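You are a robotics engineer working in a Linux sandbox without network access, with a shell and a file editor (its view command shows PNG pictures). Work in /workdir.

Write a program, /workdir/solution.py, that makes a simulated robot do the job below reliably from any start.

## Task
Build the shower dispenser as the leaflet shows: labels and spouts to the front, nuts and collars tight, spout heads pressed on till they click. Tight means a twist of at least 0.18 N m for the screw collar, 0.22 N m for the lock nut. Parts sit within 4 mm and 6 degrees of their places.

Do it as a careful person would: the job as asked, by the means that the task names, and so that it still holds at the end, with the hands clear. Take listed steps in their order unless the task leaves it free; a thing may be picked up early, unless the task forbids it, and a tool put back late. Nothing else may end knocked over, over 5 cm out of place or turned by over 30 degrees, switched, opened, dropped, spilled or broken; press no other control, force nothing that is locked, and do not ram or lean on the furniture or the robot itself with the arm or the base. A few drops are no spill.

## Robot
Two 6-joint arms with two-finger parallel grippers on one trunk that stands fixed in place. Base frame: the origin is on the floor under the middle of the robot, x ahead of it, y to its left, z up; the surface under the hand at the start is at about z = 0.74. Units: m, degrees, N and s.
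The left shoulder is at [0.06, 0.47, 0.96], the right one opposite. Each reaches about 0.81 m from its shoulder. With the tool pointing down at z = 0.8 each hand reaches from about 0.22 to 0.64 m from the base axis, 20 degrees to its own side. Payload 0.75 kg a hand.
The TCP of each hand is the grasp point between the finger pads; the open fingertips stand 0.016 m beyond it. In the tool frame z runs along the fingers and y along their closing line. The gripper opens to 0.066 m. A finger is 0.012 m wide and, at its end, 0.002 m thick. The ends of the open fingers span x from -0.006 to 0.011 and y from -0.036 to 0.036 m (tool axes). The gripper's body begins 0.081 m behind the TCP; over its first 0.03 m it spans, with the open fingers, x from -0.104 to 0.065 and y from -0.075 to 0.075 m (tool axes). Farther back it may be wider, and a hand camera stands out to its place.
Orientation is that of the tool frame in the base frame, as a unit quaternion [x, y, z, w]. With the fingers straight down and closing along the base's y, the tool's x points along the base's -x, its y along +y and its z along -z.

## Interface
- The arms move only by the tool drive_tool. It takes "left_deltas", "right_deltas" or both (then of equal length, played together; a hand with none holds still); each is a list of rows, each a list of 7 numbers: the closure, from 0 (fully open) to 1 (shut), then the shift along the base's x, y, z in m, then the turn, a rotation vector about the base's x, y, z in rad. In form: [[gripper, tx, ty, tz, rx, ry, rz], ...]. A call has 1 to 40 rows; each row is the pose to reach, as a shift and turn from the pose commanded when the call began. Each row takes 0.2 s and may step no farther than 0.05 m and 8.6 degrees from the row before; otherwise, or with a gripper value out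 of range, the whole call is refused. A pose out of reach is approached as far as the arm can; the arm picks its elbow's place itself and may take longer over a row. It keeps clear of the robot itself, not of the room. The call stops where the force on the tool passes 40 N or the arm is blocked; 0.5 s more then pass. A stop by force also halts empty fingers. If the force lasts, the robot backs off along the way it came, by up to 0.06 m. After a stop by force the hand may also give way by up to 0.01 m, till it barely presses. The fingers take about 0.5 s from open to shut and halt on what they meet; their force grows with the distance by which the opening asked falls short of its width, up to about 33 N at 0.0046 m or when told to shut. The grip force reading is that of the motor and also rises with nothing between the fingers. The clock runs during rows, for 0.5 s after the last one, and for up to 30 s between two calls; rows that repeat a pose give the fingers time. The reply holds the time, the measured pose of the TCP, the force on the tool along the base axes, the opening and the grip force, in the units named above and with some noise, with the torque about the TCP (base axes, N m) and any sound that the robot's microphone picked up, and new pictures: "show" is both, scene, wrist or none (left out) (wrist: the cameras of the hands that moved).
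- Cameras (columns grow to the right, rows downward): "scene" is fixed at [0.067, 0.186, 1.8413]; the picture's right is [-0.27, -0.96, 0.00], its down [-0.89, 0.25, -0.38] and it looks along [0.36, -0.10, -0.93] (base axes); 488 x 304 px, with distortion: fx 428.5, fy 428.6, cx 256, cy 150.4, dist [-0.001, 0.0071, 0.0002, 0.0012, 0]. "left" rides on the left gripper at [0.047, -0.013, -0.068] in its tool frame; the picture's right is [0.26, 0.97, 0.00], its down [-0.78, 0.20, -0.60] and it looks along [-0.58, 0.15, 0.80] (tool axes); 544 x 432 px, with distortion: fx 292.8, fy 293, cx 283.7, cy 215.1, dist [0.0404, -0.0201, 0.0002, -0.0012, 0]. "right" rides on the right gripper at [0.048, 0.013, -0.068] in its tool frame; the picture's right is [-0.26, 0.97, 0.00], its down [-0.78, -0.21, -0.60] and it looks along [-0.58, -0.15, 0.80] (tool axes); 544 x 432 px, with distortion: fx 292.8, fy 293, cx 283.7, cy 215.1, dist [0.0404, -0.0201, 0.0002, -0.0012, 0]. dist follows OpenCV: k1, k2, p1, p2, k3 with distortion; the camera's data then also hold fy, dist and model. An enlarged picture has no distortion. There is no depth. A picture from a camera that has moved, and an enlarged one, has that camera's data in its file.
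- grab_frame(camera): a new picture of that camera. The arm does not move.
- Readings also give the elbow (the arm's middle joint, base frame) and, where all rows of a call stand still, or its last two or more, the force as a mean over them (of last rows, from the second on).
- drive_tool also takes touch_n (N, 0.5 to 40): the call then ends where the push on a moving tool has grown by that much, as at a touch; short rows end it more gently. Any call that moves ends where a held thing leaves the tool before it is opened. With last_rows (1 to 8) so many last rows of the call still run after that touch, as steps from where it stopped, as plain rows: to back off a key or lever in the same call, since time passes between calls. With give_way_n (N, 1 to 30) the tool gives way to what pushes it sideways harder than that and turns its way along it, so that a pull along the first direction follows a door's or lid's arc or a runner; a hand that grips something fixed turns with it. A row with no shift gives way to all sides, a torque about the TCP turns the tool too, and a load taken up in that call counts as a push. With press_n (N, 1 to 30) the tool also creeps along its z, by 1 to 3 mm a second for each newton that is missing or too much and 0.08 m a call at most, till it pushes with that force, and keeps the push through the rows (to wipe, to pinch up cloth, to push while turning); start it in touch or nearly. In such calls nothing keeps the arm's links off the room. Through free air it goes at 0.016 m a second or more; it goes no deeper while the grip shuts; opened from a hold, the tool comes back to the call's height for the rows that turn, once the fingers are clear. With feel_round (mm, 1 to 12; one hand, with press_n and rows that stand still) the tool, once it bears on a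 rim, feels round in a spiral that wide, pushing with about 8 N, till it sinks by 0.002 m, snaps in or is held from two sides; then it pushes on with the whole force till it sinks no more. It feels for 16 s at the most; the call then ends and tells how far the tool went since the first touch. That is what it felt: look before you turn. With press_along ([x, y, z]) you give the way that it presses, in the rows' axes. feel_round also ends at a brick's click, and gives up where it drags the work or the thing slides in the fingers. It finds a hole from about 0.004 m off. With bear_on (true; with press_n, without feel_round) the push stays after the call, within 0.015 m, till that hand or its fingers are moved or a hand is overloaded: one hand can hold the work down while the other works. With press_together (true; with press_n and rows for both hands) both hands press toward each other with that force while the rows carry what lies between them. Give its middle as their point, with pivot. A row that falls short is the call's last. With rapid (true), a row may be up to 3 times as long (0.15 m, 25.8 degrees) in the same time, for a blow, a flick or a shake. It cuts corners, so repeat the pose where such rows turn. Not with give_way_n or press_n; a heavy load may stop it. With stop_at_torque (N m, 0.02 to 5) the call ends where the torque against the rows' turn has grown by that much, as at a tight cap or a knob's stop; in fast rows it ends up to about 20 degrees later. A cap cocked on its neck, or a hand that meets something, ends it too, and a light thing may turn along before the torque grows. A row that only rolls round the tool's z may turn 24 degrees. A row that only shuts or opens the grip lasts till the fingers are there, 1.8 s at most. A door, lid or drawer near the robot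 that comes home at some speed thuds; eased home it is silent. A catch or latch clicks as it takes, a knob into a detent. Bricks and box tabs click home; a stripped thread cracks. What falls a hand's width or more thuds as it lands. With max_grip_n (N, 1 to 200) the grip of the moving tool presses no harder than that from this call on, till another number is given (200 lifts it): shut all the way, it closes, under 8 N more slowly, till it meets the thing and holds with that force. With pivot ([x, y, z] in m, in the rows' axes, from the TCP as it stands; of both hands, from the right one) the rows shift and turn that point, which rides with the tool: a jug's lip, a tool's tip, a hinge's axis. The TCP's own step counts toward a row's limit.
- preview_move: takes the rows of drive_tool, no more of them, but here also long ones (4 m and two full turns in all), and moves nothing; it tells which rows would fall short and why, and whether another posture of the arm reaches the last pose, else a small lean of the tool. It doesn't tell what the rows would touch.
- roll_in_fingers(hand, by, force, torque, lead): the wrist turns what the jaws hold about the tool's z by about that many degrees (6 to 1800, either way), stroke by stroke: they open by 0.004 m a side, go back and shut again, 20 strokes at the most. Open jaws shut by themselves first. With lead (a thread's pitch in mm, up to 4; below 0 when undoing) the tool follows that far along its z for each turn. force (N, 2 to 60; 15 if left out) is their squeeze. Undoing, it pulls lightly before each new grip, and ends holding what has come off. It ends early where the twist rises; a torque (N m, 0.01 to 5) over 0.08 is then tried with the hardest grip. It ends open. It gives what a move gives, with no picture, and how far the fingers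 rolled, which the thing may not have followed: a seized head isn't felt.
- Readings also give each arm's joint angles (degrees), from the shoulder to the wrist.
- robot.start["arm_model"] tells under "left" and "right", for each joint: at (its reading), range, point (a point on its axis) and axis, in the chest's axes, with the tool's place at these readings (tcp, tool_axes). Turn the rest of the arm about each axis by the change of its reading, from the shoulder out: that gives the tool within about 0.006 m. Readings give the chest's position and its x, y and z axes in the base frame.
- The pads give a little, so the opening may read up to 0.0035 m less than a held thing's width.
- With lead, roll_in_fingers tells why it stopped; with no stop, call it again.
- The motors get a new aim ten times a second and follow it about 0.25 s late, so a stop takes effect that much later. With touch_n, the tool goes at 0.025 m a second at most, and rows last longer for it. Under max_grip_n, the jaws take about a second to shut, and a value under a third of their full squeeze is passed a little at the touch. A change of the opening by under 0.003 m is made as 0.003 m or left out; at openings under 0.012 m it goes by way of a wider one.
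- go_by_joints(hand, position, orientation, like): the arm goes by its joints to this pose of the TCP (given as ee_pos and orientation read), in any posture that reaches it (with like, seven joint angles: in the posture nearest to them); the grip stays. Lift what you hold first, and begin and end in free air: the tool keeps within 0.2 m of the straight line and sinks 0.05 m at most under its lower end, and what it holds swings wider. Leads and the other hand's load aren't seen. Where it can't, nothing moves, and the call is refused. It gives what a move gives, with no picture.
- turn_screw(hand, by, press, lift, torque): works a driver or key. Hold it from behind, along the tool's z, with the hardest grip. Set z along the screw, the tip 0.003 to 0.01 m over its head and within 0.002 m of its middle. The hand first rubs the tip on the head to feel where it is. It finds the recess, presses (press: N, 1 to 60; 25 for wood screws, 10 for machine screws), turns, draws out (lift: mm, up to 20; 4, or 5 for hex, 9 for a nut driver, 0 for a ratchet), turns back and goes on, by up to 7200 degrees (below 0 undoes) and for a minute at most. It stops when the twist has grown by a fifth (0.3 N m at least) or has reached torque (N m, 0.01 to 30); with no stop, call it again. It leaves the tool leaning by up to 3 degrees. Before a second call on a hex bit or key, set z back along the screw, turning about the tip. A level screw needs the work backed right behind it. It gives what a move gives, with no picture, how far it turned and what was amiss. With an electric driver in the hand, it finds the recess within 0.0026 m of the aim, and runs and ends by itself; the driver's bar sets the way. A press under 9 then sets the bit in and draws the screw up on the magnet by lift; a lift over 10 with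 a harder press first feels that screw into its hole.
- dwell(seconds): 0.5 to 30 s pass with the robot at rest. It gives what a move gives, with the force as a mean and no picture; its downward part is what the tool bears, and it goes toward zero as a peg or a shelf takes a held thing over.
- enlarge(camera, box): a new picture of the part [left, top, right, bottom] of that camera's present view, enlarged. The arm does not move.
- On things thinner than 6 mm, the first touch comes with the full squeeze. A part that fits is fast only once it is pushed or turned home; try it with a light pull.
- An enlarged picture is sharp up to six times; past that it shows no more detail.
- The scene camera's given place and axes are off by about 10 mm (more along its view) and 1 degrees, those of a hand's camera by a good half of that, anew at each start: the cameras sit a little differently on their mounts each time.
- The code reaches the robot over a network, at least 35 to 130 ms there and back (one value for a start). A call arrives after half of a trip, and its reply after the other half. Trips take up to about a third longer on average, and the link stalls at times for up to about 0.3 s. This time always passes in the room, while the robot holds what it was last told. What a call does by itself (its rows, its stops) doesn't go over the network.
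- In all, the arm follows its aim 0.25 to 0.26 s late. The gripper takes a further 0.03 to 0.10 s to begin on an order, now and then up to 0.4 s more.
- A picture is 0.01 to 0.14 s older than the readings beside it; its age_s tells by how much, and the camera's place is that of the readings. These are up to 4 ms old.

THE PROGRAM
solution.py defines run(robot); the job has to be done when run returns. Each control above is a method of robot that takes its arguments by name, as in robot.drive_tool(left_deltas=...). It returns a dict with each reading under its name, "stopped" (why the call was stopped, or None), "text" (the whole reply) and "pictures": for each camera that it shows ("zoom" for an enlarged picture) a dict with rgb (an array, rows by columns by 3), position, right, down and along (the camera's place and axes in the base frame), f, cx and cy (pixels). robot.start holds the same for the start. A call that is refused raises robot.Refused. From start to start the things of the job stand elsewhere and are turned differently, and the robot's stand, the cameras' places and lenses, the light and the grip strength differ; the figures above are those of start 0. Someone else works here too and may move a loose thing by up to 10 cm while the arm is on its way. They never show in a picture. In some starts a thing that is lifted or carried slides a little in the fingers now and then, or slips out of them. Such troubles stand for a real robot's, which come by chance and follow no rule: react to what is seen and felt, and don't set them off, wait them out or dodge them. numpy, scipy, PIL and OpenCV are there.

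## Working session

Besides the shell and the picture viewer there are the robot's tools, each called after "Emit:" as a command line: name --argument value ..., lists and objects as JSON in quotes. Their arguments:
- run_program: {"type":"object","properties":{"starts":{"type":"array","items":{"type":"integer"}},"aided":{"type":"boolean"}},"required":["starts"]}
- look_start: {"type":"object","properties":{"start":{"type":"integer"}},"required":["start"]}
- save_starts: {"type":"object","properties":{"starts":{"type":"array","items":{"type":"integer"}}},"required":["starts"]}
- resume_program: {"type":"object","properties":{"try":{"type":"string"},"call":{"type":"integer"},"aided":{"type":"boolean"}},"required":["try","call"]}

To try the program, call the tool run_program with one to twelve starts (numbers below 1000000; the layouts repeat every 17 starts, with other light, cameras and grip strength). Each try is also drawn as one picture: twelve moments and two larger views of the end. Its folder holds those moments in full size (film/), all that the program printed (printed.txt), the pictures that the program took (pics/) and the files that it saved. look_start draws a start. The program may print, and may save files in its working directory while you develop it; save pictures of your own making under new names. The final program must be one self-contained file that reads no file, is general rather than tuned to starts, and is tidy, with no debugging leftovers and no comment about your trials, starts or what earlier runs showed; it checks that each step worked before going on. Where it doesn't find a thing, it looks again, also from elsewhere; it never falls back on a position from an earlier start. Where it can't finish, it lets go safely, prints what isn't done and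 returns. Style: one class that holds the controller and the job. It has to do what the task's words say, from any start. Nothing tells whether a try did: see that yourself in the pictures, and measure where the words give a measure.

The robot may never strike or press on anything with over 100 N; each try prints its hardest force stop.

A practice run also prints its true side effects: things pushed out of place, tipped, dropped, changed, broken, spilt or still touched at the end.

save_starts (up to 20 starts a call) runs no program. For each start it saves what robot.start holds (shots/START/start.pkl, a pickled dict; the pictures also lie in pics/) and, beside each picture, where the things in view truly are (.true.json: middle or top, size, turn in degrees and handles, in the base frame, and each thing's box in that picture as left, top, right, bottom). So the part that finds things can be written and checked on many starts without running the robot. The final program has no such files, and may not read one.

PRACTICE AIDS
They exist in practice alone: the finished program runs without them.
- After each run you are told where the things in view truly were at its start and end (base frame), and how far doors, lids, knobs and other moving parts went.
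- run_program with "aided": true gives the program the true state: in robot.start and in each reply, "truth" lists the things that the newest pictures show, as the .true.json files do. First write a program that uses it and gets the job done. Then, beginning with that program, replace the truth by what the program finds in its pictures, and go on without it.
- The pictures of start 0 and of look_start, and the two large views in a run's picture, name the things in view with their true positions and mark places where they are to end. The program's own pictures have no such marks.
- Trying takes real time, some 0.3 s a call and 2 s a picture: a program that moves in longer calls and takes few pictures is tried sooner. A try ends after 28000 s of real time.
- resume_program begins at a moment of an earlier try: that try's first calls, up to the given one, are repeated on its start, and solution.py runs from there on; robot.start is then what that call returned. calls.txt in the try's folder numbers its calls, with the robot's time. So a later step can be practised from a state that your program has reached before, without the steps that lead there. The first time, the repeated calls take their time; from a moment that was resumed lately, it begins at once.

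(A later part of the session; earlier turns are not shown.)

```bash
cd /workdir && ls && wc -l src/* && cat dev_solution.py && cat devjob.py
```

```text
__pycache__
an.py
cal0.pkl
cal3.pkl
cal4.pkl
cs.py
dev.py
dev_solution.py
devjob.py
dump.py
dump2.py
e1.py
e2.py
e3.py
ed.py
exp.py
fs.py
ins.py
kin.py
ld.py
lg.sh
lib.py
lib0.py
m1.py
m10.py
m11.pkl
m11.py
m12.py
m13.py
m14.py
m15.py
m16.py
m17.py
m18.pkl
m18.py
m19.py
m2.py
m20.py
m21.py
m3.py
m4.py
m5.py
m6.py
m7.py
m8.pkl
m8.py
m9.pkl
m9.py
mock.py
mon.sh
mont.py
mount0.pkl
o1.txt
o2.txt
old
pics
runs
shots
solution.py
src
src_030
src_032
src_037
start0
t1.py
t10.py
t11.py
t12.py
t2.py
t20.py
t21.py
t22.py
t23.py
t24.py
t25.py
t26.py
t27.py
t28.py
t3.py
t30.py
t31.py
t32.py
t33.py
t34.py
t4.py
t40.py
t41.py
t42.py
t43.py
t44.py
t45.py
t46.py
t47.py
t5.py
t50.py
t51.py
t52.py
t53.py
t54.py
t55.py
t56.py
t57.py
t58.py
t59.py
t6.py
t60.py
t61.py
t62.py
t63.py
t64.py
t65.py
t7.py
t8.py
t9.py
v
   99 src/a_geo.py
  115 src/b_shape.py
  156 src/c_view.py
   50 src/d_finger.py
  110 src/e_arm.py
  204 src/f_parts.py
   75 src/f_room.py
  157 src/g_find.py
  263 src/h_ctrl.py
  207 src/i_move.py
  180 src/j_work.py
   79 src/k_screw.py
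   81 src/l_stock.py
  128 src/m_job.py
 1904 total
exec(open('/workdir/devjob.py').read())
import traceback
def run(robot):
    j=Lab(robot)
    try: j.build(); print('DONE',j.robot.n,round(time.time()-j.t0))
    except Exception: print(traceback.format_exc())
    finally: j.save()
exec(open('/workdir/lib.py').read())
class Dev(DispenserJob):
    def __init__(s,robot):
        sys.stdout=open('log.txt','w',buffering=1); s.views=[]; s.t0=time.time(); s.tag=''; s.extra={}
        super().__init__(robot)
    def look(s,hand,box=None):
        v=super().look(hand,box); v.tag=s.tag; v.call=s.robot.n; v.meta={k:x for k,x in vars(v).items() if k not in('rgb','free','blurred','beside','wanted')}; s.views.append(v.meta); s.lastview=v
        return v
    def zoom_at(s,hand,P,k):
        p=dict(cx=283.7,cy=215.1,f=292.8); c=apply(inverse(s.tool(hand)@s.mount(hand)),P)
        u=p['cx']+p['f']*c[0]/c[2]; v=p['cy']+p['f']*c[1]/c[2]; w,h=544/k/2,432/k/2
        u=np.clip(u,w,544-w); v=np.clip(v,h,432-h); return s.look(hand,[u-w,v-h,u+w,v+h])
    def save(s,name='x'):
        pickle.dump(dict(views=s.views,sightings=s.sightings,mounts=s.mounts,errors=s.errors,base=s.base,extra=s.extra,rec=s.robot.rec if isinstance(s.robot,Count) else None,moves=getattr(s,'moves',None)),open(name+'.pkl','wb'))
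def loadx(path):
    D=pickle.load(open(_g.glob(path+'/x.pkl')[0],'rb')); D['views']=[unpack(d) for d in D['views']]; return D
def which(robot):
    p=robot.start['left_ee_pos']+robot.start['right_ee_pos'] if isinstance(robot.start['left_ee_pos'],list) else np.r_[robot.start['left_ee_pos'],robot.start['right_ee_pos']]
    P=[pickle.load(open(f'/workdir/shots/{s}/start.pkl','rb')) for s in range(17)]
    return int(np.argmin([norm(np.r_[q['left_ee_pos'],q['right_ee_pos']]-p) for q in P]))
CORN=np.array([(x,y,z) for x in (-.104,.07) for y in (-.075,.075) for z in (-.06,-.13)]+[(0,-.035,.016),(0,.035,.016)])
def offline(path):
    D=loadx(path); j=DispenserJob.__new__(DispenserJob); j.__dict__.update(D); j.drifts={h:np.zeros(6) for h in HANDS}; return j
SIGN,FLASK=SIGNS[0],FLASKS[0]
KIND={'flask':FLASK,'sign':SIGN,'pan':PAN,'grid':GRID,'yoke':YOKE,'nut':NUT,'insert':PUMP,'collar':COLLAR,'head':HEAD}
def furnish(j,s,extra=()):
    """dev: things from the truth"""
    j.things=j.things[:2]+[thing('base',BASE,j.base),thing('leaflet',LEAFLET,j.base@frame((.19,0,0),turn_y(20*DEG)))]
    for t in truth(s):
        k=KIND[t['name'].split()[-1]]; P=flat(*t['centre'][:2],(t['yaw']+90)*DEG,{SIGN.name:.744,PUMP.name:.748,YOKE.name:.752}.get(k.name,.74))
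        if k is HEAD: P=P@frame((.0165,0,0))
        p=thing(t['name'],k.shape,P,k); p.depth={SIGN.name:.01,PUMP.name:.119}.get(k.name,0.); j.things.append(p)
    for k,x,y,a in extra: j.things.append(thing(k.name,k.shape,flat(x,y,a*DEG),k))
    for k,S in ((SIGN,SIGN_RACK),(PUMP,PUMP_RACK),(YOKE,YOKE_RESTS)):
        Q=[p.pose for p in j.things if p.sort is k]; c=np.mean([q[:2,3] for q in Q],0); j.things.append(thing(k.name+' rack',S,flat(*c,yaw_of(Q[0]))))
def parts(j,k): return [p for p in j.things if p.sort is k]
def legstr(l): return f'{l.hand[0]} g{round(l.way.width*1e3)} lean{l.lean} az{l.azimuth}>{l.end_azimuth} c{l.cost:.1f}'
class Count:
    def __init__(s,r,n=0): s.r=r; s.n=n; s.rec=[(n,'start',{},{a:b for a,b in r.start.items() if a not in('pictures','arm_model')})]; s.start=r.start; s.Refused=r.Refused
    def __getattr__(s,k):
        f=getattr(s.r,k)
        def g(**kw):
            s.n+=1; r=f(**kw)
            s.rec.append((s.n,k,kw,{a:b for a,b in r.items() if a!='pictures'})); return r
        return g
def upgrade(s):
    for t in s.things:
        t.shape={'base':BASE,'table':TABLE_TOP,'platform':PLATFORM}.get(t.name,t.shape); t.clicked=getattr(t,'clicked',False); t.failures=[f for f in getattr(t,'failures',[]) if len(f)==4]
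        if t.name=='platform': s.platform=t
class Lab(Dev):
    def __init__(s,robot,resume=None):
        if resume is None: super().__init__(Count(robot)); s.npic=0; return
        sys.stdout=open('log.txt','w',buffering=1); s.__dict__.update(pickle.load(open(resume,'rb'))); s.views=[]; s.t0=time.time(); s.robot=Count(robot,s.ncall)
        K={k.name:k for k in list(KIND.values())+SIGNS+FLASKS+[LEAFLET]}
        for t in s.things:
            if t.sort is not None: t.sort=K[t.sort.name]; t.shape=t.sort.shape
        upgrade(s)
    def mark(s,name):
        s.ncall=s.robot.n; d={k:v for k,v in s.__dict__.items() if k not in('robot','views','moves','lastview')}; d['reply']={k:v for k,v in s.reply.items() if k!='pictures'}
        pickle.dump(d,open(f'{name}_{s.ncall}.ck','wb')); print('== MARK',name,s.ncall,'real',round(time.time()-s.t0),'cpu',round(time.process_time()),'sim',round(s.reply['t']))
    quiet=False
    def candidates(s,*a):
        s.quiet=True; F=super().candidates(*a); s.quiet=False; P=F[0].pose
        print(' cand',a[0].name,[f'{f.worth:.2f}/{f.share:.2f}' for f in F],f3(P[:3,3],1e3),round(yaw_of(P)/DEG),round(tilt_of(P)/DEG)); return F
    def fit_thing(s,views,one,spread,about=None,guesses=60):
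        f=super().fit_thing(views,one,spread,about,guesses)
        if s.quiet: return f
        s.npic+=1; v=views[0]
        print(f'  fit#{s.npic} {one.name} {"rest" if about is None else "held"} share {f.share:.2f} n{f.count}',six(f.values),s.tr(SimpleNamespace(name=one.name,pose=f.pose,shape=one.shape,sort=one.sort)))
        s.lastview.meta.setdefault('fits',[]).append((s.npic,one.name,one.pose,f.pose,about,spread)); return f
    def carry(s,l):
        p=l.part; s.mark('c%02d'%s.ncarry); s.ncarry+=1
        print('CARRY',p.name,legstr(l),'span',l.span if p.sort.thread else '','to',f3(gap(s.base,l.place.pose)[:3],1e3)); s.place=l.place; super().carry(l); print(' RESULT',p.name,six(gap(l.place.pose,p.pose)),s.tr(p))
    ncarry=0
    def read_label(s,f,V):
        n=s.robot.n; r=super().read_label(f,V); print(' label',f.name,f3(f.faces),'calls',s.robot.n-n,'yaw',round(yaw_of(f.pose)/DEG)); return r
    def see_load(s,h):
        s.quiet=True; V=len(s.views); L=s.loads[h]; H=L.hold; super().see_load(h); s.quiet=False; v=s.lastview; s.npic+=1; p=L.part
        print(f'  fit#{s.npic} {p.name} held share {L.share:.2f}',six(gap(H@L.spot,L.hold@L.spot)),'tilt %.1f'%(tilt_of(p.pose)/DEG),s.tr(p)); v.meta.setdefault('fits',[]).append((s.npic,p.name,s.tool(h)@H,p.pose,s.tool(h)@H@L.spot,[0]*5+[L.way.is_round]))
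    def lower(s,h,pose):
        r=super().lower(h,pose); s.ntap+=1; L=s.loads[h]; print(f'  TAP {s.ntap} stuck {r*1e3:.1f} at',six(gap(s.place.pose,L.part.pose))[[0,1,3,4,5]],s.tr(L.part)); return r
    def insert(s,*a):
        s.ntap=0; r=super().insert(*a); print(' INSERTED',s.loads[a[0]].part.name,'taps',s.ntap); return r
    def tr(s,p):
        T=[t for t in getattr(s,'truth',None) or [] if t['name']==p.name]
        if not T: return ''
        c=apply(p.pose,(p.shape.low+p.shape.high)/2); t=min(T,key=lambda t:norm(t['centre']-c))
        return 'true-est %s yaw %d tilt %s'%(f3(t['centre']-c,1e3).round(1),wrap(t['yaw']+90-yaw_of(p.pose)/DEG,p.sort.period),t.get('tilt',0))
    def twist(s,h,pose,grasp,a,b,**o):
        r=super().twist(h,pose,grasp,a,b,**o)
        if s.closures[h]==1: print(f'   tw {a-r:.0f}/{a-b:.0f} M{s.torque(h):.2f} w{s.opening(h)*1e3:.1f} z{((s.tool(h)@inverse(grasp))[2,3]-pose[2,3])*1e3:.1f}','STOP' if s.reply['stopped'] else '')
        return r
    def go_on(s,last=99):
        K={k.name:k for k in list(KIND.values())+SIGNS+FLASKS+[LEAFLET]}
        s.steps=[[(K[k.name],seat) for k,seat in st] for st in s.steps]
        for st in s.steps[:last]:
            if not all(seat.filled for _,seat in st): s.do_step(st)
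    def glide(s,hand,pose,step=.015,**o):
        r=super().glide(hand,pose,step,**o); L=s.loads[hand]; p=L.hold[:3,3] if L else np.array([.003,0,.009]); T=s.tool(hand)
        print(f'   {s.robot.n} glide{"" if o.get("free",True) else "*"} z{(apply(pose,p)[2]-TABLE)*1e3:.1f} miss',f3(apply(T,p)-apply(pose,p),1e3),'rot',f3(rotvec(T@inverse(pose))/DEG),'Fz %.1f'%r[hand+'_ft_force'][2],r['stopped'] or ''); return r
    def drive(s,paths,free=True,lead=0.,**o):
        b={h:(s.joints[h].copy(),s.aims[h].copy(),s.aims_along(h,paths[h],lead)[-1]) for h in paths}; r=super().drive(paths,free,lead,**o)
        for h in paths: s.moves.append(dict(n=s.robot.n,hand=h,q0=b[h][0],aim0=b[h][1],aim=b[h][2],path=np.array(paths[h]),q=s.joints[h].copy(),after=s.aims[h].copy(),free=free,stopped=r['stopped'],F=r[h+'_ft_force'],M=r[h+'_moment'],load=s.loads[h] and s.loads[h].part.name))
        return r
    moves=[]
    def set_fingers(s,o,**k):
        r=super().set_fingers(o,**k); print('   fingers',{h:(round(w*1e3),r[h+'_gripper_width'],r[h+'_grasp_force']) for h,w in o.items()}); return r
    def note(s,r):
        if 'truth' in r: s.truth=r['truth']
        if r.get('heard'): print('   HEARD',r['heard'])
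        if r.get('stopped') and 'torque' not in r['stopped']: print('   STOPPED',r['stopped'])
        return super().note(r)
    def relink(s):
        for L in s.loads.values():
            if L: assert any(L.part is t for t in s.things)
    def at(s,x,y,z,d): return berth(s.base@frame(np.array([x,y,z])*MM),d*MM)
    def do(s,p,goal,rests=None):
        for k in range(3):
            try:
                l=s.plan_leg(p,goal,rests); print(p.name,legstr(l)); print(' result',six(s.carry(p,l)))
                if l.place is goal: break
            except RuntimeError as e:
                print(' SETBACK',e)
                for h in HANDS:
                    if s.loads[h]: s.let_go(h); k=9
                if k==9: break
        s.mark(p.name.replace(' ','_'))
def fits(run,ids,out='v/a.png',cols=4,scale=.7):
    d=_g.glob(f'/workdir/runs/{run:03d}_*')[0] if isinstance(run,int) else run
    sheet([cv2.imread(f'{d}/fit{i:03d}.jpg')[...,::-1] for i in ids],out,cols,scale)
def observe(j,h,P,want,d=.3,n=3000):
    """dev: put the idle camera at about this direction of view"""
    o=HANDS[1-HANDS.index(h)]; B=arm_balls(o,j.true_joints(o,j.joints[o]),.066); rng=np.random.default_rng(0); best=None
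    for t in range(n):
        az=np.arctan2(want[1],want[0])+rng.normal()*.4
        M=j.viewpoint(h,P,tool_axes(az+rng.normal()*.3,rng.uniform(0,70)*DEG,az),d*rng.uniform(.9,1.3)); q=j.joints_for(h,M)
        if q is None or q[2]<30*DEG: continue
        c=norm(unit(P-(M@j.mount(h))[:3,3])-unit(np.array(want,float)))
        if best is not None and c>best[0] or j.room(h,q)<.02: continue
        A=arm_balls(h,j.true_joints(h,q),.066)
        if (np.linalg.norm(A[:,None,:3]-B[None,:,:3],axis=2)-A[:,None,3]-B[None,:,3]).min()>.07: best=(c,q)
    j.travel(h,best[1])
def peek(j,h,P,k=6):
    v=j.zoom_at(h,P,k); j.npic+=1; cv2.imwrite(f'fit{j.npic:03d}.jpg',cv2.putText(gam(v.rgb)[::-1,::-1,::-1].copy(),f'{j.npic} c{j.robot.n}',(5,20),0,.6,(0,255,255),2)); print('  peek',j.npic)
def plot(series,out='v/a.png',W=1300,H=170):
    """series: list of (name, [arrays])"""
    ims=[]
    for name,ys in series:
        im=np.full((H,W,3),255,np.uint8); lo=min(np.min(y) for y in ys); hi=max(np.max(y) for y in ys)+1e-9
        st=10**np.floor(np.log10((hi-lo)/2)); st*=5 if (hi-lo)/st>12 else 2 if (hi-lo)/st>7 else 1
        Y=lambda v:H-8-(np.asarray(v)-lo)/(hi-lo)*(H-16)
        for g in np.arange(np.ceil(lo/st)*st,hi,st): cv2.line(im,(45,int(Y(g))),(W,int(Y(g))),(210,210,210)); cv2.putText(im,'%g'%round(g,4),(0,int(Y(g))+4),0,.4,(0,0,0))
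        for y,c in zip(ys,((255,0,0),(0,0,255),(0,150,0),(0,150,200))):
            P=np.c_[50+np.arange(len(y))*(W-60)/max(1,len(y)-1),Y(y)].astype(np.int32); cv2.polylines(im,[P],False,c,1,cv2.LINE_AA)
            for q in P: cv2.circle(im,tuple(q),2,c,-1)
        cv2.putText(im,name,(W-200,14),0,.5,(0,0,0)); ims.append(im)
    cv2.imwrite(out,np.vstack(ims))
def scatter(panels,out='v/a.png',W=440,H=330,cols=3):
    ims=[]
    for name,sets in panels:
        im=np.full((H,W,3),255,np.uint8); A=np.concatenate([np.c_[x,y] for x,y in sets if len(x)]); lo=np.percentile(A,.3,0); hi=np.percentile(A,99.7,0)+1e-9
        P=lambda x,y:(int(40+(x-lo[0])/(hi[0]-lo[0])*(W-50)),int(H-20-(y-lo[1])/(hi[1]-lo[1])*(H-30)))
        for a in (0,1):
            st=10**np.floor(np.log10((hi[a]-lo[a])/2)); st*=5 if (hi[a]-lo[a])/st>14 else 2 if (hi[a]-lo[a])/st>7 else 1
            for g in np.arange(np.ceil(lo[a]/st)*st,hi[a],st):
                p,q=(P(g,lo[1]),P(g,hi[1])) if a==0 else (P(lo[0],g),P(hi[0],g)); cv2.line(im,p,q,(220,220,220)); cv2.putText(im,'%g'%round(g,4),(p[0]-8,H-5) if a==0 else (0,p[1]+4),0,.38,(0,0,0))
        for (x,y),c in zip(sets,((255,0,0),(0,0,255),(0,150,0),(0,150,200),(200,0,200),(0,0,0))):
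            for u,v in zip(x,y): cv2.circle(im,P(u,v),1,c,-1)
        cv2.putText(im,name,(50,14),0,.5,(0,0,0)); ims.append(im)
    while len(ims)%cols: ims.append(ims[0]*0)
    cv2.imwrite(out,np.vstack([np.hstack(ims[i:i+cols]) for i in range(0,len(ims),cols)]))
```

```bash
cd /workdir && cat src/m_job.py src/j_work.py
```

```text
    # ------------------------------------------------------------ the job

    def seat(self, x, y, z, depth, rise=0.0):
        """A place on the base, given in millimetres."""
        return berth(self.base @ frame(np.array([x, y, z]) * MM), depth * MM, rise * MM)

    def leaflet_steps(self):
        """The leaflet's steps in their order; each lists sorts of part with their seats."""
        return [[(PAN, self.seat(-80.1, 0, 6, 6))],
                [(GRID, self.seat(-80.1, 0, 10, 14))],
                [(sort, self.seat(-42, y, 22, 14)) for sort, y in zip(SIGNS, POCKETS)][::-1],
                [(sort, self.seat(0, y, 6, 30)) for sort, y in zip(FLASKS, POCKETS)][::-1],
                [(YOKE, self.seat(0, 0, 112.3, 25))],
                [(NUT, self.seat(0, y, 116.3, 9.5, 4.5)) for y in POSTS],
                [(PUMP, self.seat(0, y, 18.4, 119)) for y in POCKETS],
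                [(COLLAR, self.seat(0, y, 124, 46.3, 6.2)) for y in POCKETS],
                [(HEAD, self.seat(0, y, 160.3, 10.5, 4.7)) for y in POCKETS]]

    def sits(self, part, seat):
        """Whether a part was last seen well within the tolerances of its seat."""
        miss = gap(seat.pose, part.pose)
        return (norm(miss[:3]) < 3.5 * MM and norm(miss[3:5]) < 4 * DEG
                and (part.sort.period < 90 or abs(wrap(miss[5], part.sort.period * DEG)) < 4 * DEG))

    def tenants(self, seat):
        """The parts that stand in a seat without being done."""
        return [one for one in self.things if one.sort and not one.home and norm((one.pose - seat.pose)[:3, 3]) < 0.015]

    def clearing_leg(self):
        """A leg that brings out a small part which the dispenser would wall in as it grows."""
        ghost, legs = thing("the dispenser to be", ASSEMBLY, self.base), []

        def room(place):
            return distances(ASSEMBLY, apply(inverse(self.base), place.pose[None, :3, 3]))[0]

        for part in self.parts(NUT, COLLAR, HEAD):
            if room(part) < 0.15 and not self.parts(YOKE)[0].home:
                self.unknown = [ghost]
                walled_in = all(option[0] > 5 for option in self.grasp_options(part, part, WIDE_SLACK).values())
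                self.unknown = []
                if walled_in:
                    rests = [rest for rest in self.table_rests(part) if room(rest) > 0.15]
                    rests.sort(key=lambda rest: norm((rest.pose - part.pose)[:2, 3]))
                    legs += [self.plan_leg(part, rest, []) for rest in rests[:12:2]]
        return cheapest(legs)

    def next_leg(self, step, last):
        """The next leg for the first open seat of a step that a grasp is found for; the last part moved comes first."""
        leg = self.clearing_leg()
        for sort, seat in step:
            if leg.cost < np.inf or seat.filled:
                continue
            rests = [rest for _, rest in step if not rest.filled] + [slot for slot in self.slots if slot.depth == sort.depth]
            rests = [rest for rest in rests if not (rest is seat or self.tenants(rest))] if sort.depth else None
            if sort is YOKE:
                rests = [self.seat(0, y, 137, 0) for y in (-36, 36)]
            parts = [part for part in self.tenants(seat) or self.things if part.sort is sort and not part.home]
            for chosen in ([part for part in parts if part is last], parts):
                if leg.cost == np.inf:
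                    leg = cheapest([self.plan_leg(part, seat, rests) for part in chosen])
        if leg.cost == np.inf:
            raise RuntimeError("no grasp is found")
        return leg

    def do_step(self, step):
        """Fill a step's seats, and start over with a part where something does not work out."""
        part = None
        for _ in range(8 + 6 * len(step)):
            leg = self.next_leg(step, part)
            part, origin = leg.part, berth(leg.part.pose, leg.part.depth)
            seated = leg.final and any(seat is leg.place for _, seat in step)
            try:
                self.carry(leg)
                if seated and part.name.endswith("flask"):
                    part.faces = np.clip(part.faces, -0.2, 0.1)
                    self.read_label(part, [])
                part.home = leg.place.filled = seated and self.sits(part, leg.place)
            except RuntimeError as trouble:
                print("Starting over: %s." % trouble)
                self.free_hand(leg.hand, leg.way, [origin, leg.place])
                self.find_again(part, [origin, leg.place])
                if any(norm((part.pose - place.pose)[:2, 3]) < 0.015 for place in (origin, leg.place)):
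                    part.failures.append(leg.key)
            if all(seat.filled for _, seat in step):
                return
        raise RuntimeError("the %s could not be fitted" % part.name)

    def free_hand(self, hand, way, places):
        """Draw the load out of any of these places and set it down in the first one, or else on the table."""
        load = self.loads[hand]
        for rest in places[:1] + self.table_rests(load.part)[:30] if self.holds(hand) else []:
            try:
                for place in places + [rest]:
                    miss = (load.part.pose - place.pose)[:3, 3]
                    if norm(miss[:2]) < 0.02 and miss[2] < place.depth + HOVER / 2:
                        self.glide(hand, shifted(self.tool(hand), (place.depth + HOVER - miss[2]) * UP), 8 * MM)
                self.travel(hand, self.tool_for(hand, rest.pose, rest.depth + HOVER))
                self.insert(hand, rest.pose, rest.depth, 45 * DEG)
                break
            except RuntimeError:
                if not self.holds(hand):
                    break
        self.let_go(hand, way)

    def find_again(self, part, places):
        """Look for a part about where it last was: in one of these places or on the table."""
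        last = flat(*part.pose[:2, 3], yaw_of(part.pose), part.pose[2, 3])
        places = [berth(frame(place.pose[:3, 3], last[:3, :3]), place.depth, place.rise)
                  for place in places if norm((place.pose - last)[:2, 3]) < 0.03]
        self.things = [one for one in self.things if one is not part]
        self.unknown = [thing("anything near", NEAR_LOAD, flat(*last[:2, 3]))]
        spot = places[0].pose[:3, 3] if places else np.r_[last[:2, 3], TABLE]
        views = [self.peer(spot + shift, side=unit(UP + 6 * np.array(shift))) for shift in ((-0.05, 0, 0), (0, 0.04, 0))]
        stances = [np.eye(4), part.sort.stance] if part.sort.depth else [np.eye(4)]
        self.find(part, views, level_grid(last[:2, 3], (0.16, 0.16), CELL), stances, places)
        self.things.append(part)
        self.unknown = []
        if part.name.endswith("flask"):
            part.faces = np.zeros(4)
            self.read_label(part, views)

    def build(self):
        self.take_stock(self.get_ready())
        self.steps = self.leaflet_steps()
        for step in self.steps:
            self.do_step(step)
        for hand in HANDS:
            self.park(hand)
    # ------------------------------------------------------------ following parts in pictures

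    def fit_thing(self, views, one, spread, about=None, guesses=60):
        """Fit a thing's edges; it may shift and turn about a frame, by default its own, with this spread."""
        about = one.pose if about is None else about
        inner = inverse(about) @ one.pose
        others = [(other.shape, other.pose) for other in self.things
                  if other is not one and other.name != "table"
                  and norm((other.pose - one.pose)[:2, 3]) < 0.3]

        def pose(values):
            return about @ nudge(values) @ inner

        fit = fit_edges([(view, lambda values, view=view: visible_edges(one.shape, pose(values), view.camera[:3, 3], others),
                          lambda values, view=view: inverse(view.camera) @ pose(values)) for view in views],
                        spread, guesses)
        fit.pose = pose(fit.values)
        return fit

    def see_resting(self, view, part, spread=4 * MM, rise=0.7 * MM):
        """Note the pose of a part that stands upright about where it is thought to be."""
        turns = 0.01 * DEG if part.sort.period < 90 else spread / (0.01 + part.shape.high[1])
        fit = self.fit_thing([view], part, [spread, spread, rise, 0.2 * DEG, 0.2 * DEG, turns])
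        if fit.share < 0.3:
            raise RuntimeError("the %s is not where it was" % part.name)
        part.pose = flat(*fit.pose[:2, 3], yaw_of(fit.pose), fit.pose[2, 3])

    def holds(self, hand):
        load = self.loads[hand]
        return bool(load) and self.opening(hand) > least_width(load.way)

    def fit_load(self, view, load):
        """The best fit of a held part; it is taken to have slid only where that fits clearly better."""
        part, known = load.part, load.part.pose

        def fit_from(drop, lean, shift, tilt):
            about = shifted(known @ load.spot, -drop * MM * UP) @ frame(axes=turn_y(lean * DEG))
            part.pose = about @ inverse(load.spot)
            turns = tilt if load.way.is_round else 0.4
            return self.fit_thing([view], part, [shift * MM, 0.3 * MM, shift * MM, 0.25 * DEG, tilt * DEG, turns * DEG], about, 100)

        fit, slid = fit_from(0, 0, 0.7, 0.8), fit_from(0, 0, 3.5, 4)
        near = max(fit.share, slid.share)
        if near < max(0.45, 0.85 * load.share) and norm(part.shape.high - part.shape.low) > 0.08:
            slides = [fit_from(drop, lean, 2.5, 3) for drop in (0, 5, 10, 15) for lean in (0, -6, 6, -12, 12)]
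            far = max(slides, key=lambda each: each.share)
            slid = far if far.share > near + 0.12 else slid
        part.pose = known
        return slid if slid.share > fit.share + 0.06 else fit

    def see_load(self, hand):
        """Look how the part sits in the fingers."""
        load = self.loads[hand]
        if not self.holds(hand):
            raise RuntimeError("the %s slipped out" % load.part.name)
        play = gap(load.spot, load.grasp @ load.hold @ load.spot) * (1, 0, 1, 0, 1, load.way.is_round)
        load.hold = inverse(load.grasp) @ load.spot @ nudge(play) @ inverse(load.spot)
        fit = self.fit_load(self.look(hand), load)
        if fit.share > 0.3:
            load.part.pose, load.hold, load.share = fit.pose, inverse(self.tool(hand)) @ fit.pose, fit.share

    # ------------------------------------------------------------ picking and placing

    def reach_for(self, leg):
        """Bring the open fingers round a part, looking at it on the way."""
        part, hand, grasp = leg.part, leg.hand, grasp_pose(leg.way, leg.azimuth, leg.lean)
        if part.shape.high[1] > 0.05:
            self.see_resting(self.peer(part.pose[:3, 3], [hand], UP), part)
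        self.set_fingers({hand: leg.gape}, max_grip_n=200)
        self.travel(hand, part.pose @ grasp @ frame((0, 0, -STAND_OFF)))
        self.see_resting(self.look(hand), part)
        self.glide(hand, part.pose @ grasp @ frame((0, 0, -0.028)))
        self.see_resting(self.look(hand), part, 2 * MM)
        self.glide(hand, part.pose @ grasp, 8 * MM)
        self.steady(hand, part.pose @ grasp, leg.way.pads, 1.2 * MM, 2)
        if gap(self.tool(hand), part.pose @ grasp)[2] > 4 * MM:
            raise RuntimeError("the fingers do not get round the %s" % part.name)

    def grasp(self, leg):
        part, hand, way = leg.part, leg.hand, leg.way
        self.reach_for(leg)
        self.set_fingers({hand: 0})
        if not least_width(way) < self.opening(hand) < way.width + 2.5 * MM:
            raise RuntimeError("the fingers missed the %s" % part.name)
        self.loads[hand] = SimpleNamespace(part=part, way=way, width=self.opening(hand), share=0.6,
                                           grasp=grasp_pose(way, leg.azimuth, leg.lean),
                                           hold=inverse(self.tool(hand)) @ part.pose,
                                           spot=frame(axes=turn_z(leg.azimuth * DEG)) @ frame(way.point))

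    def pick(self, leg):
        self.grasp(leg)
        self.glide(leg.hand, shifted(self.tool(leg.hand), (leg.part.depth + HOVER) * UP), 8 * MM)
        self.see_load(leg.hand)

    def tool_for(self, hand, pose, height=0.0):
        """The tool's pose that puts the load at a pose, or so far above it."""
        return shifted(pose, height * UP) @ inverse(self.loads[hand].hold)

    def lower(self, hand, pose):
        """Lower the load step by step till it is down or held up; gives its height over the pose."""
        part = self.loads[hand].part
        height = aim = (part.pose - pose)[2, 3]
        while height > 1.5 * MM and height - aim < 6.5 * MM:
            aim = min(max(height - 10 * MM, -3 * MM), aim - 2 * MM)
            stopped = self.glide(hand, self.tool_for(hand, pose, aim), 3 * MM, free=False)["stopped"]
            if stopped or not self.holds(hand):
                raise RuntimeError("the %s was stopped or slipped on its way down" % part.name)
            height = (part.pose - pose)[2, 3]
        return height

    def insert(self, hand, pose, depth, patience=18 * DEG):
        """Bring the load from above into its place, trying in a spiral where it sticks; gives where it went in."""
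        load, height = self.loads[hand], depth + 3 * MM
        for tap in itertools.chain(range(12), range(20)):
            self.see_load(hand)
            if tilt_of(load.grasp @ load.hold) > patience:
                break
            aside = turn_z(2.4 * tap) @ (0.65 * MM * np.sqrt(tap), 0, 0)
            tried = pose @ frame(aside, turn_z(0.3 * DEG * np.sin(tap)))
            above = self.tool_for(hand, tried, height)
            self.glide(hand, above, 6 * MM)
            self.steady(hand, above, load.hold[:3, 3], (1.2 if tap else 0.7) * MM, 3)
            stuck = self.lower(hand, tried)
            if stuck < min(3.5 * MM, 0.6 * depth or 1):
                return tried
            height = stuck + 5 * MM
            self.glide(hand, self.tool_for(hand, tried, height), 6 * MM, free=False)
        raise RuntimeError("the %s does not go into its place" % load.part.name)

    def let_go(self, hand, way):
        """Open the fingers and draw them back, or else up, as far as the arm reaches."""
        self.loads[hand] = None
        self.set_fingers({hand: gape(way, NARROW_SLACK)})
        for length, step in ((0.03, 8 * MM), (STAND_OFF - 0.03, 0.015)):
            tool = self.tool(hand)
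            for back in (-tool[:3, 2], unit(UP - tool[:3, 2]), UP, unit(shoulder_of(hand) - tool[:3, 3])):
                if self.joints_for(hand, shifted(tool, length * back), self.joints[hand]) is not None:
                    self.glide(hand, shifted(tool, length * back), step)
                    break

    def press_on(self, hand, pose):
        """Press the load down, harder and harder, until it clicks; then turn it to the pose."""
        part = self.loads[hand].part
        for force in range(7, 26, 3):
            if not part.clicked:
                goal = self.line_to(hand, self.tool_for(hand, pose), 1)[-1]
                lead = -force * jacobian(hand, goal, pose[:3, 3])[2] / STIFFNESS
                self.drive({hand: [goal] * 3}, free=False, lead=lead)
        if not part.clicked:
            raise RuntimeError("the %s does not click" % part.name)
        for _ in range(4):
            self.glide(hand, self.tool_for(hand, pose), 4 * MM, free=False)
            self.see_load(hand)
            if abs(gap(pose, part.pose)[5]) < 1 * DEG:
                break

    def carry(self, leg):
        """Take a part to the leg's place, fasten it there if it is to be, and look how it sits."""
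        part, hand, place = leg.part, leg.hand, leg.place
        pose = place.pose @ frame(axes=turn_z((leg.end_azimuth - leg.azimuth) * DEG))
        screwed = place.rise and part.sort.thread
        self.park(other_hand(hand))
        if screwed and is_started(part, place):
            part.pose = frame(part.pose[:3, 3], pose[:3, :3])
            self.reach_for(leg)
        elif place.rise and is_started(part, place):
            self.grasp(leg)
            self.see_load(hand)
        else:
            self.pick(leg)
            self.travel(hand, self.tool_for(hand, pose, place.depth + HOVER))
            entered = self.insert(hand, shifted(pose, place.rise * UP), place.depth - place.rise)
            pose = frame((pose[:3, 3] + entered[:3, 3] - place.rise * UP) / 2, pose[:3, :3])
        if screwed:
            self.screw_on(leg, frame(pose[:3, 3], place.pose[:3, :3]))
        elif place.rise:
            self.press_on(hand, pose)
        self.let_go(hand, leg.way)
        part.pose, part.depth = pose, place.depth
        self.see_resting(self.look(hand), part, 2 * MM, 1.5 * MM)
```

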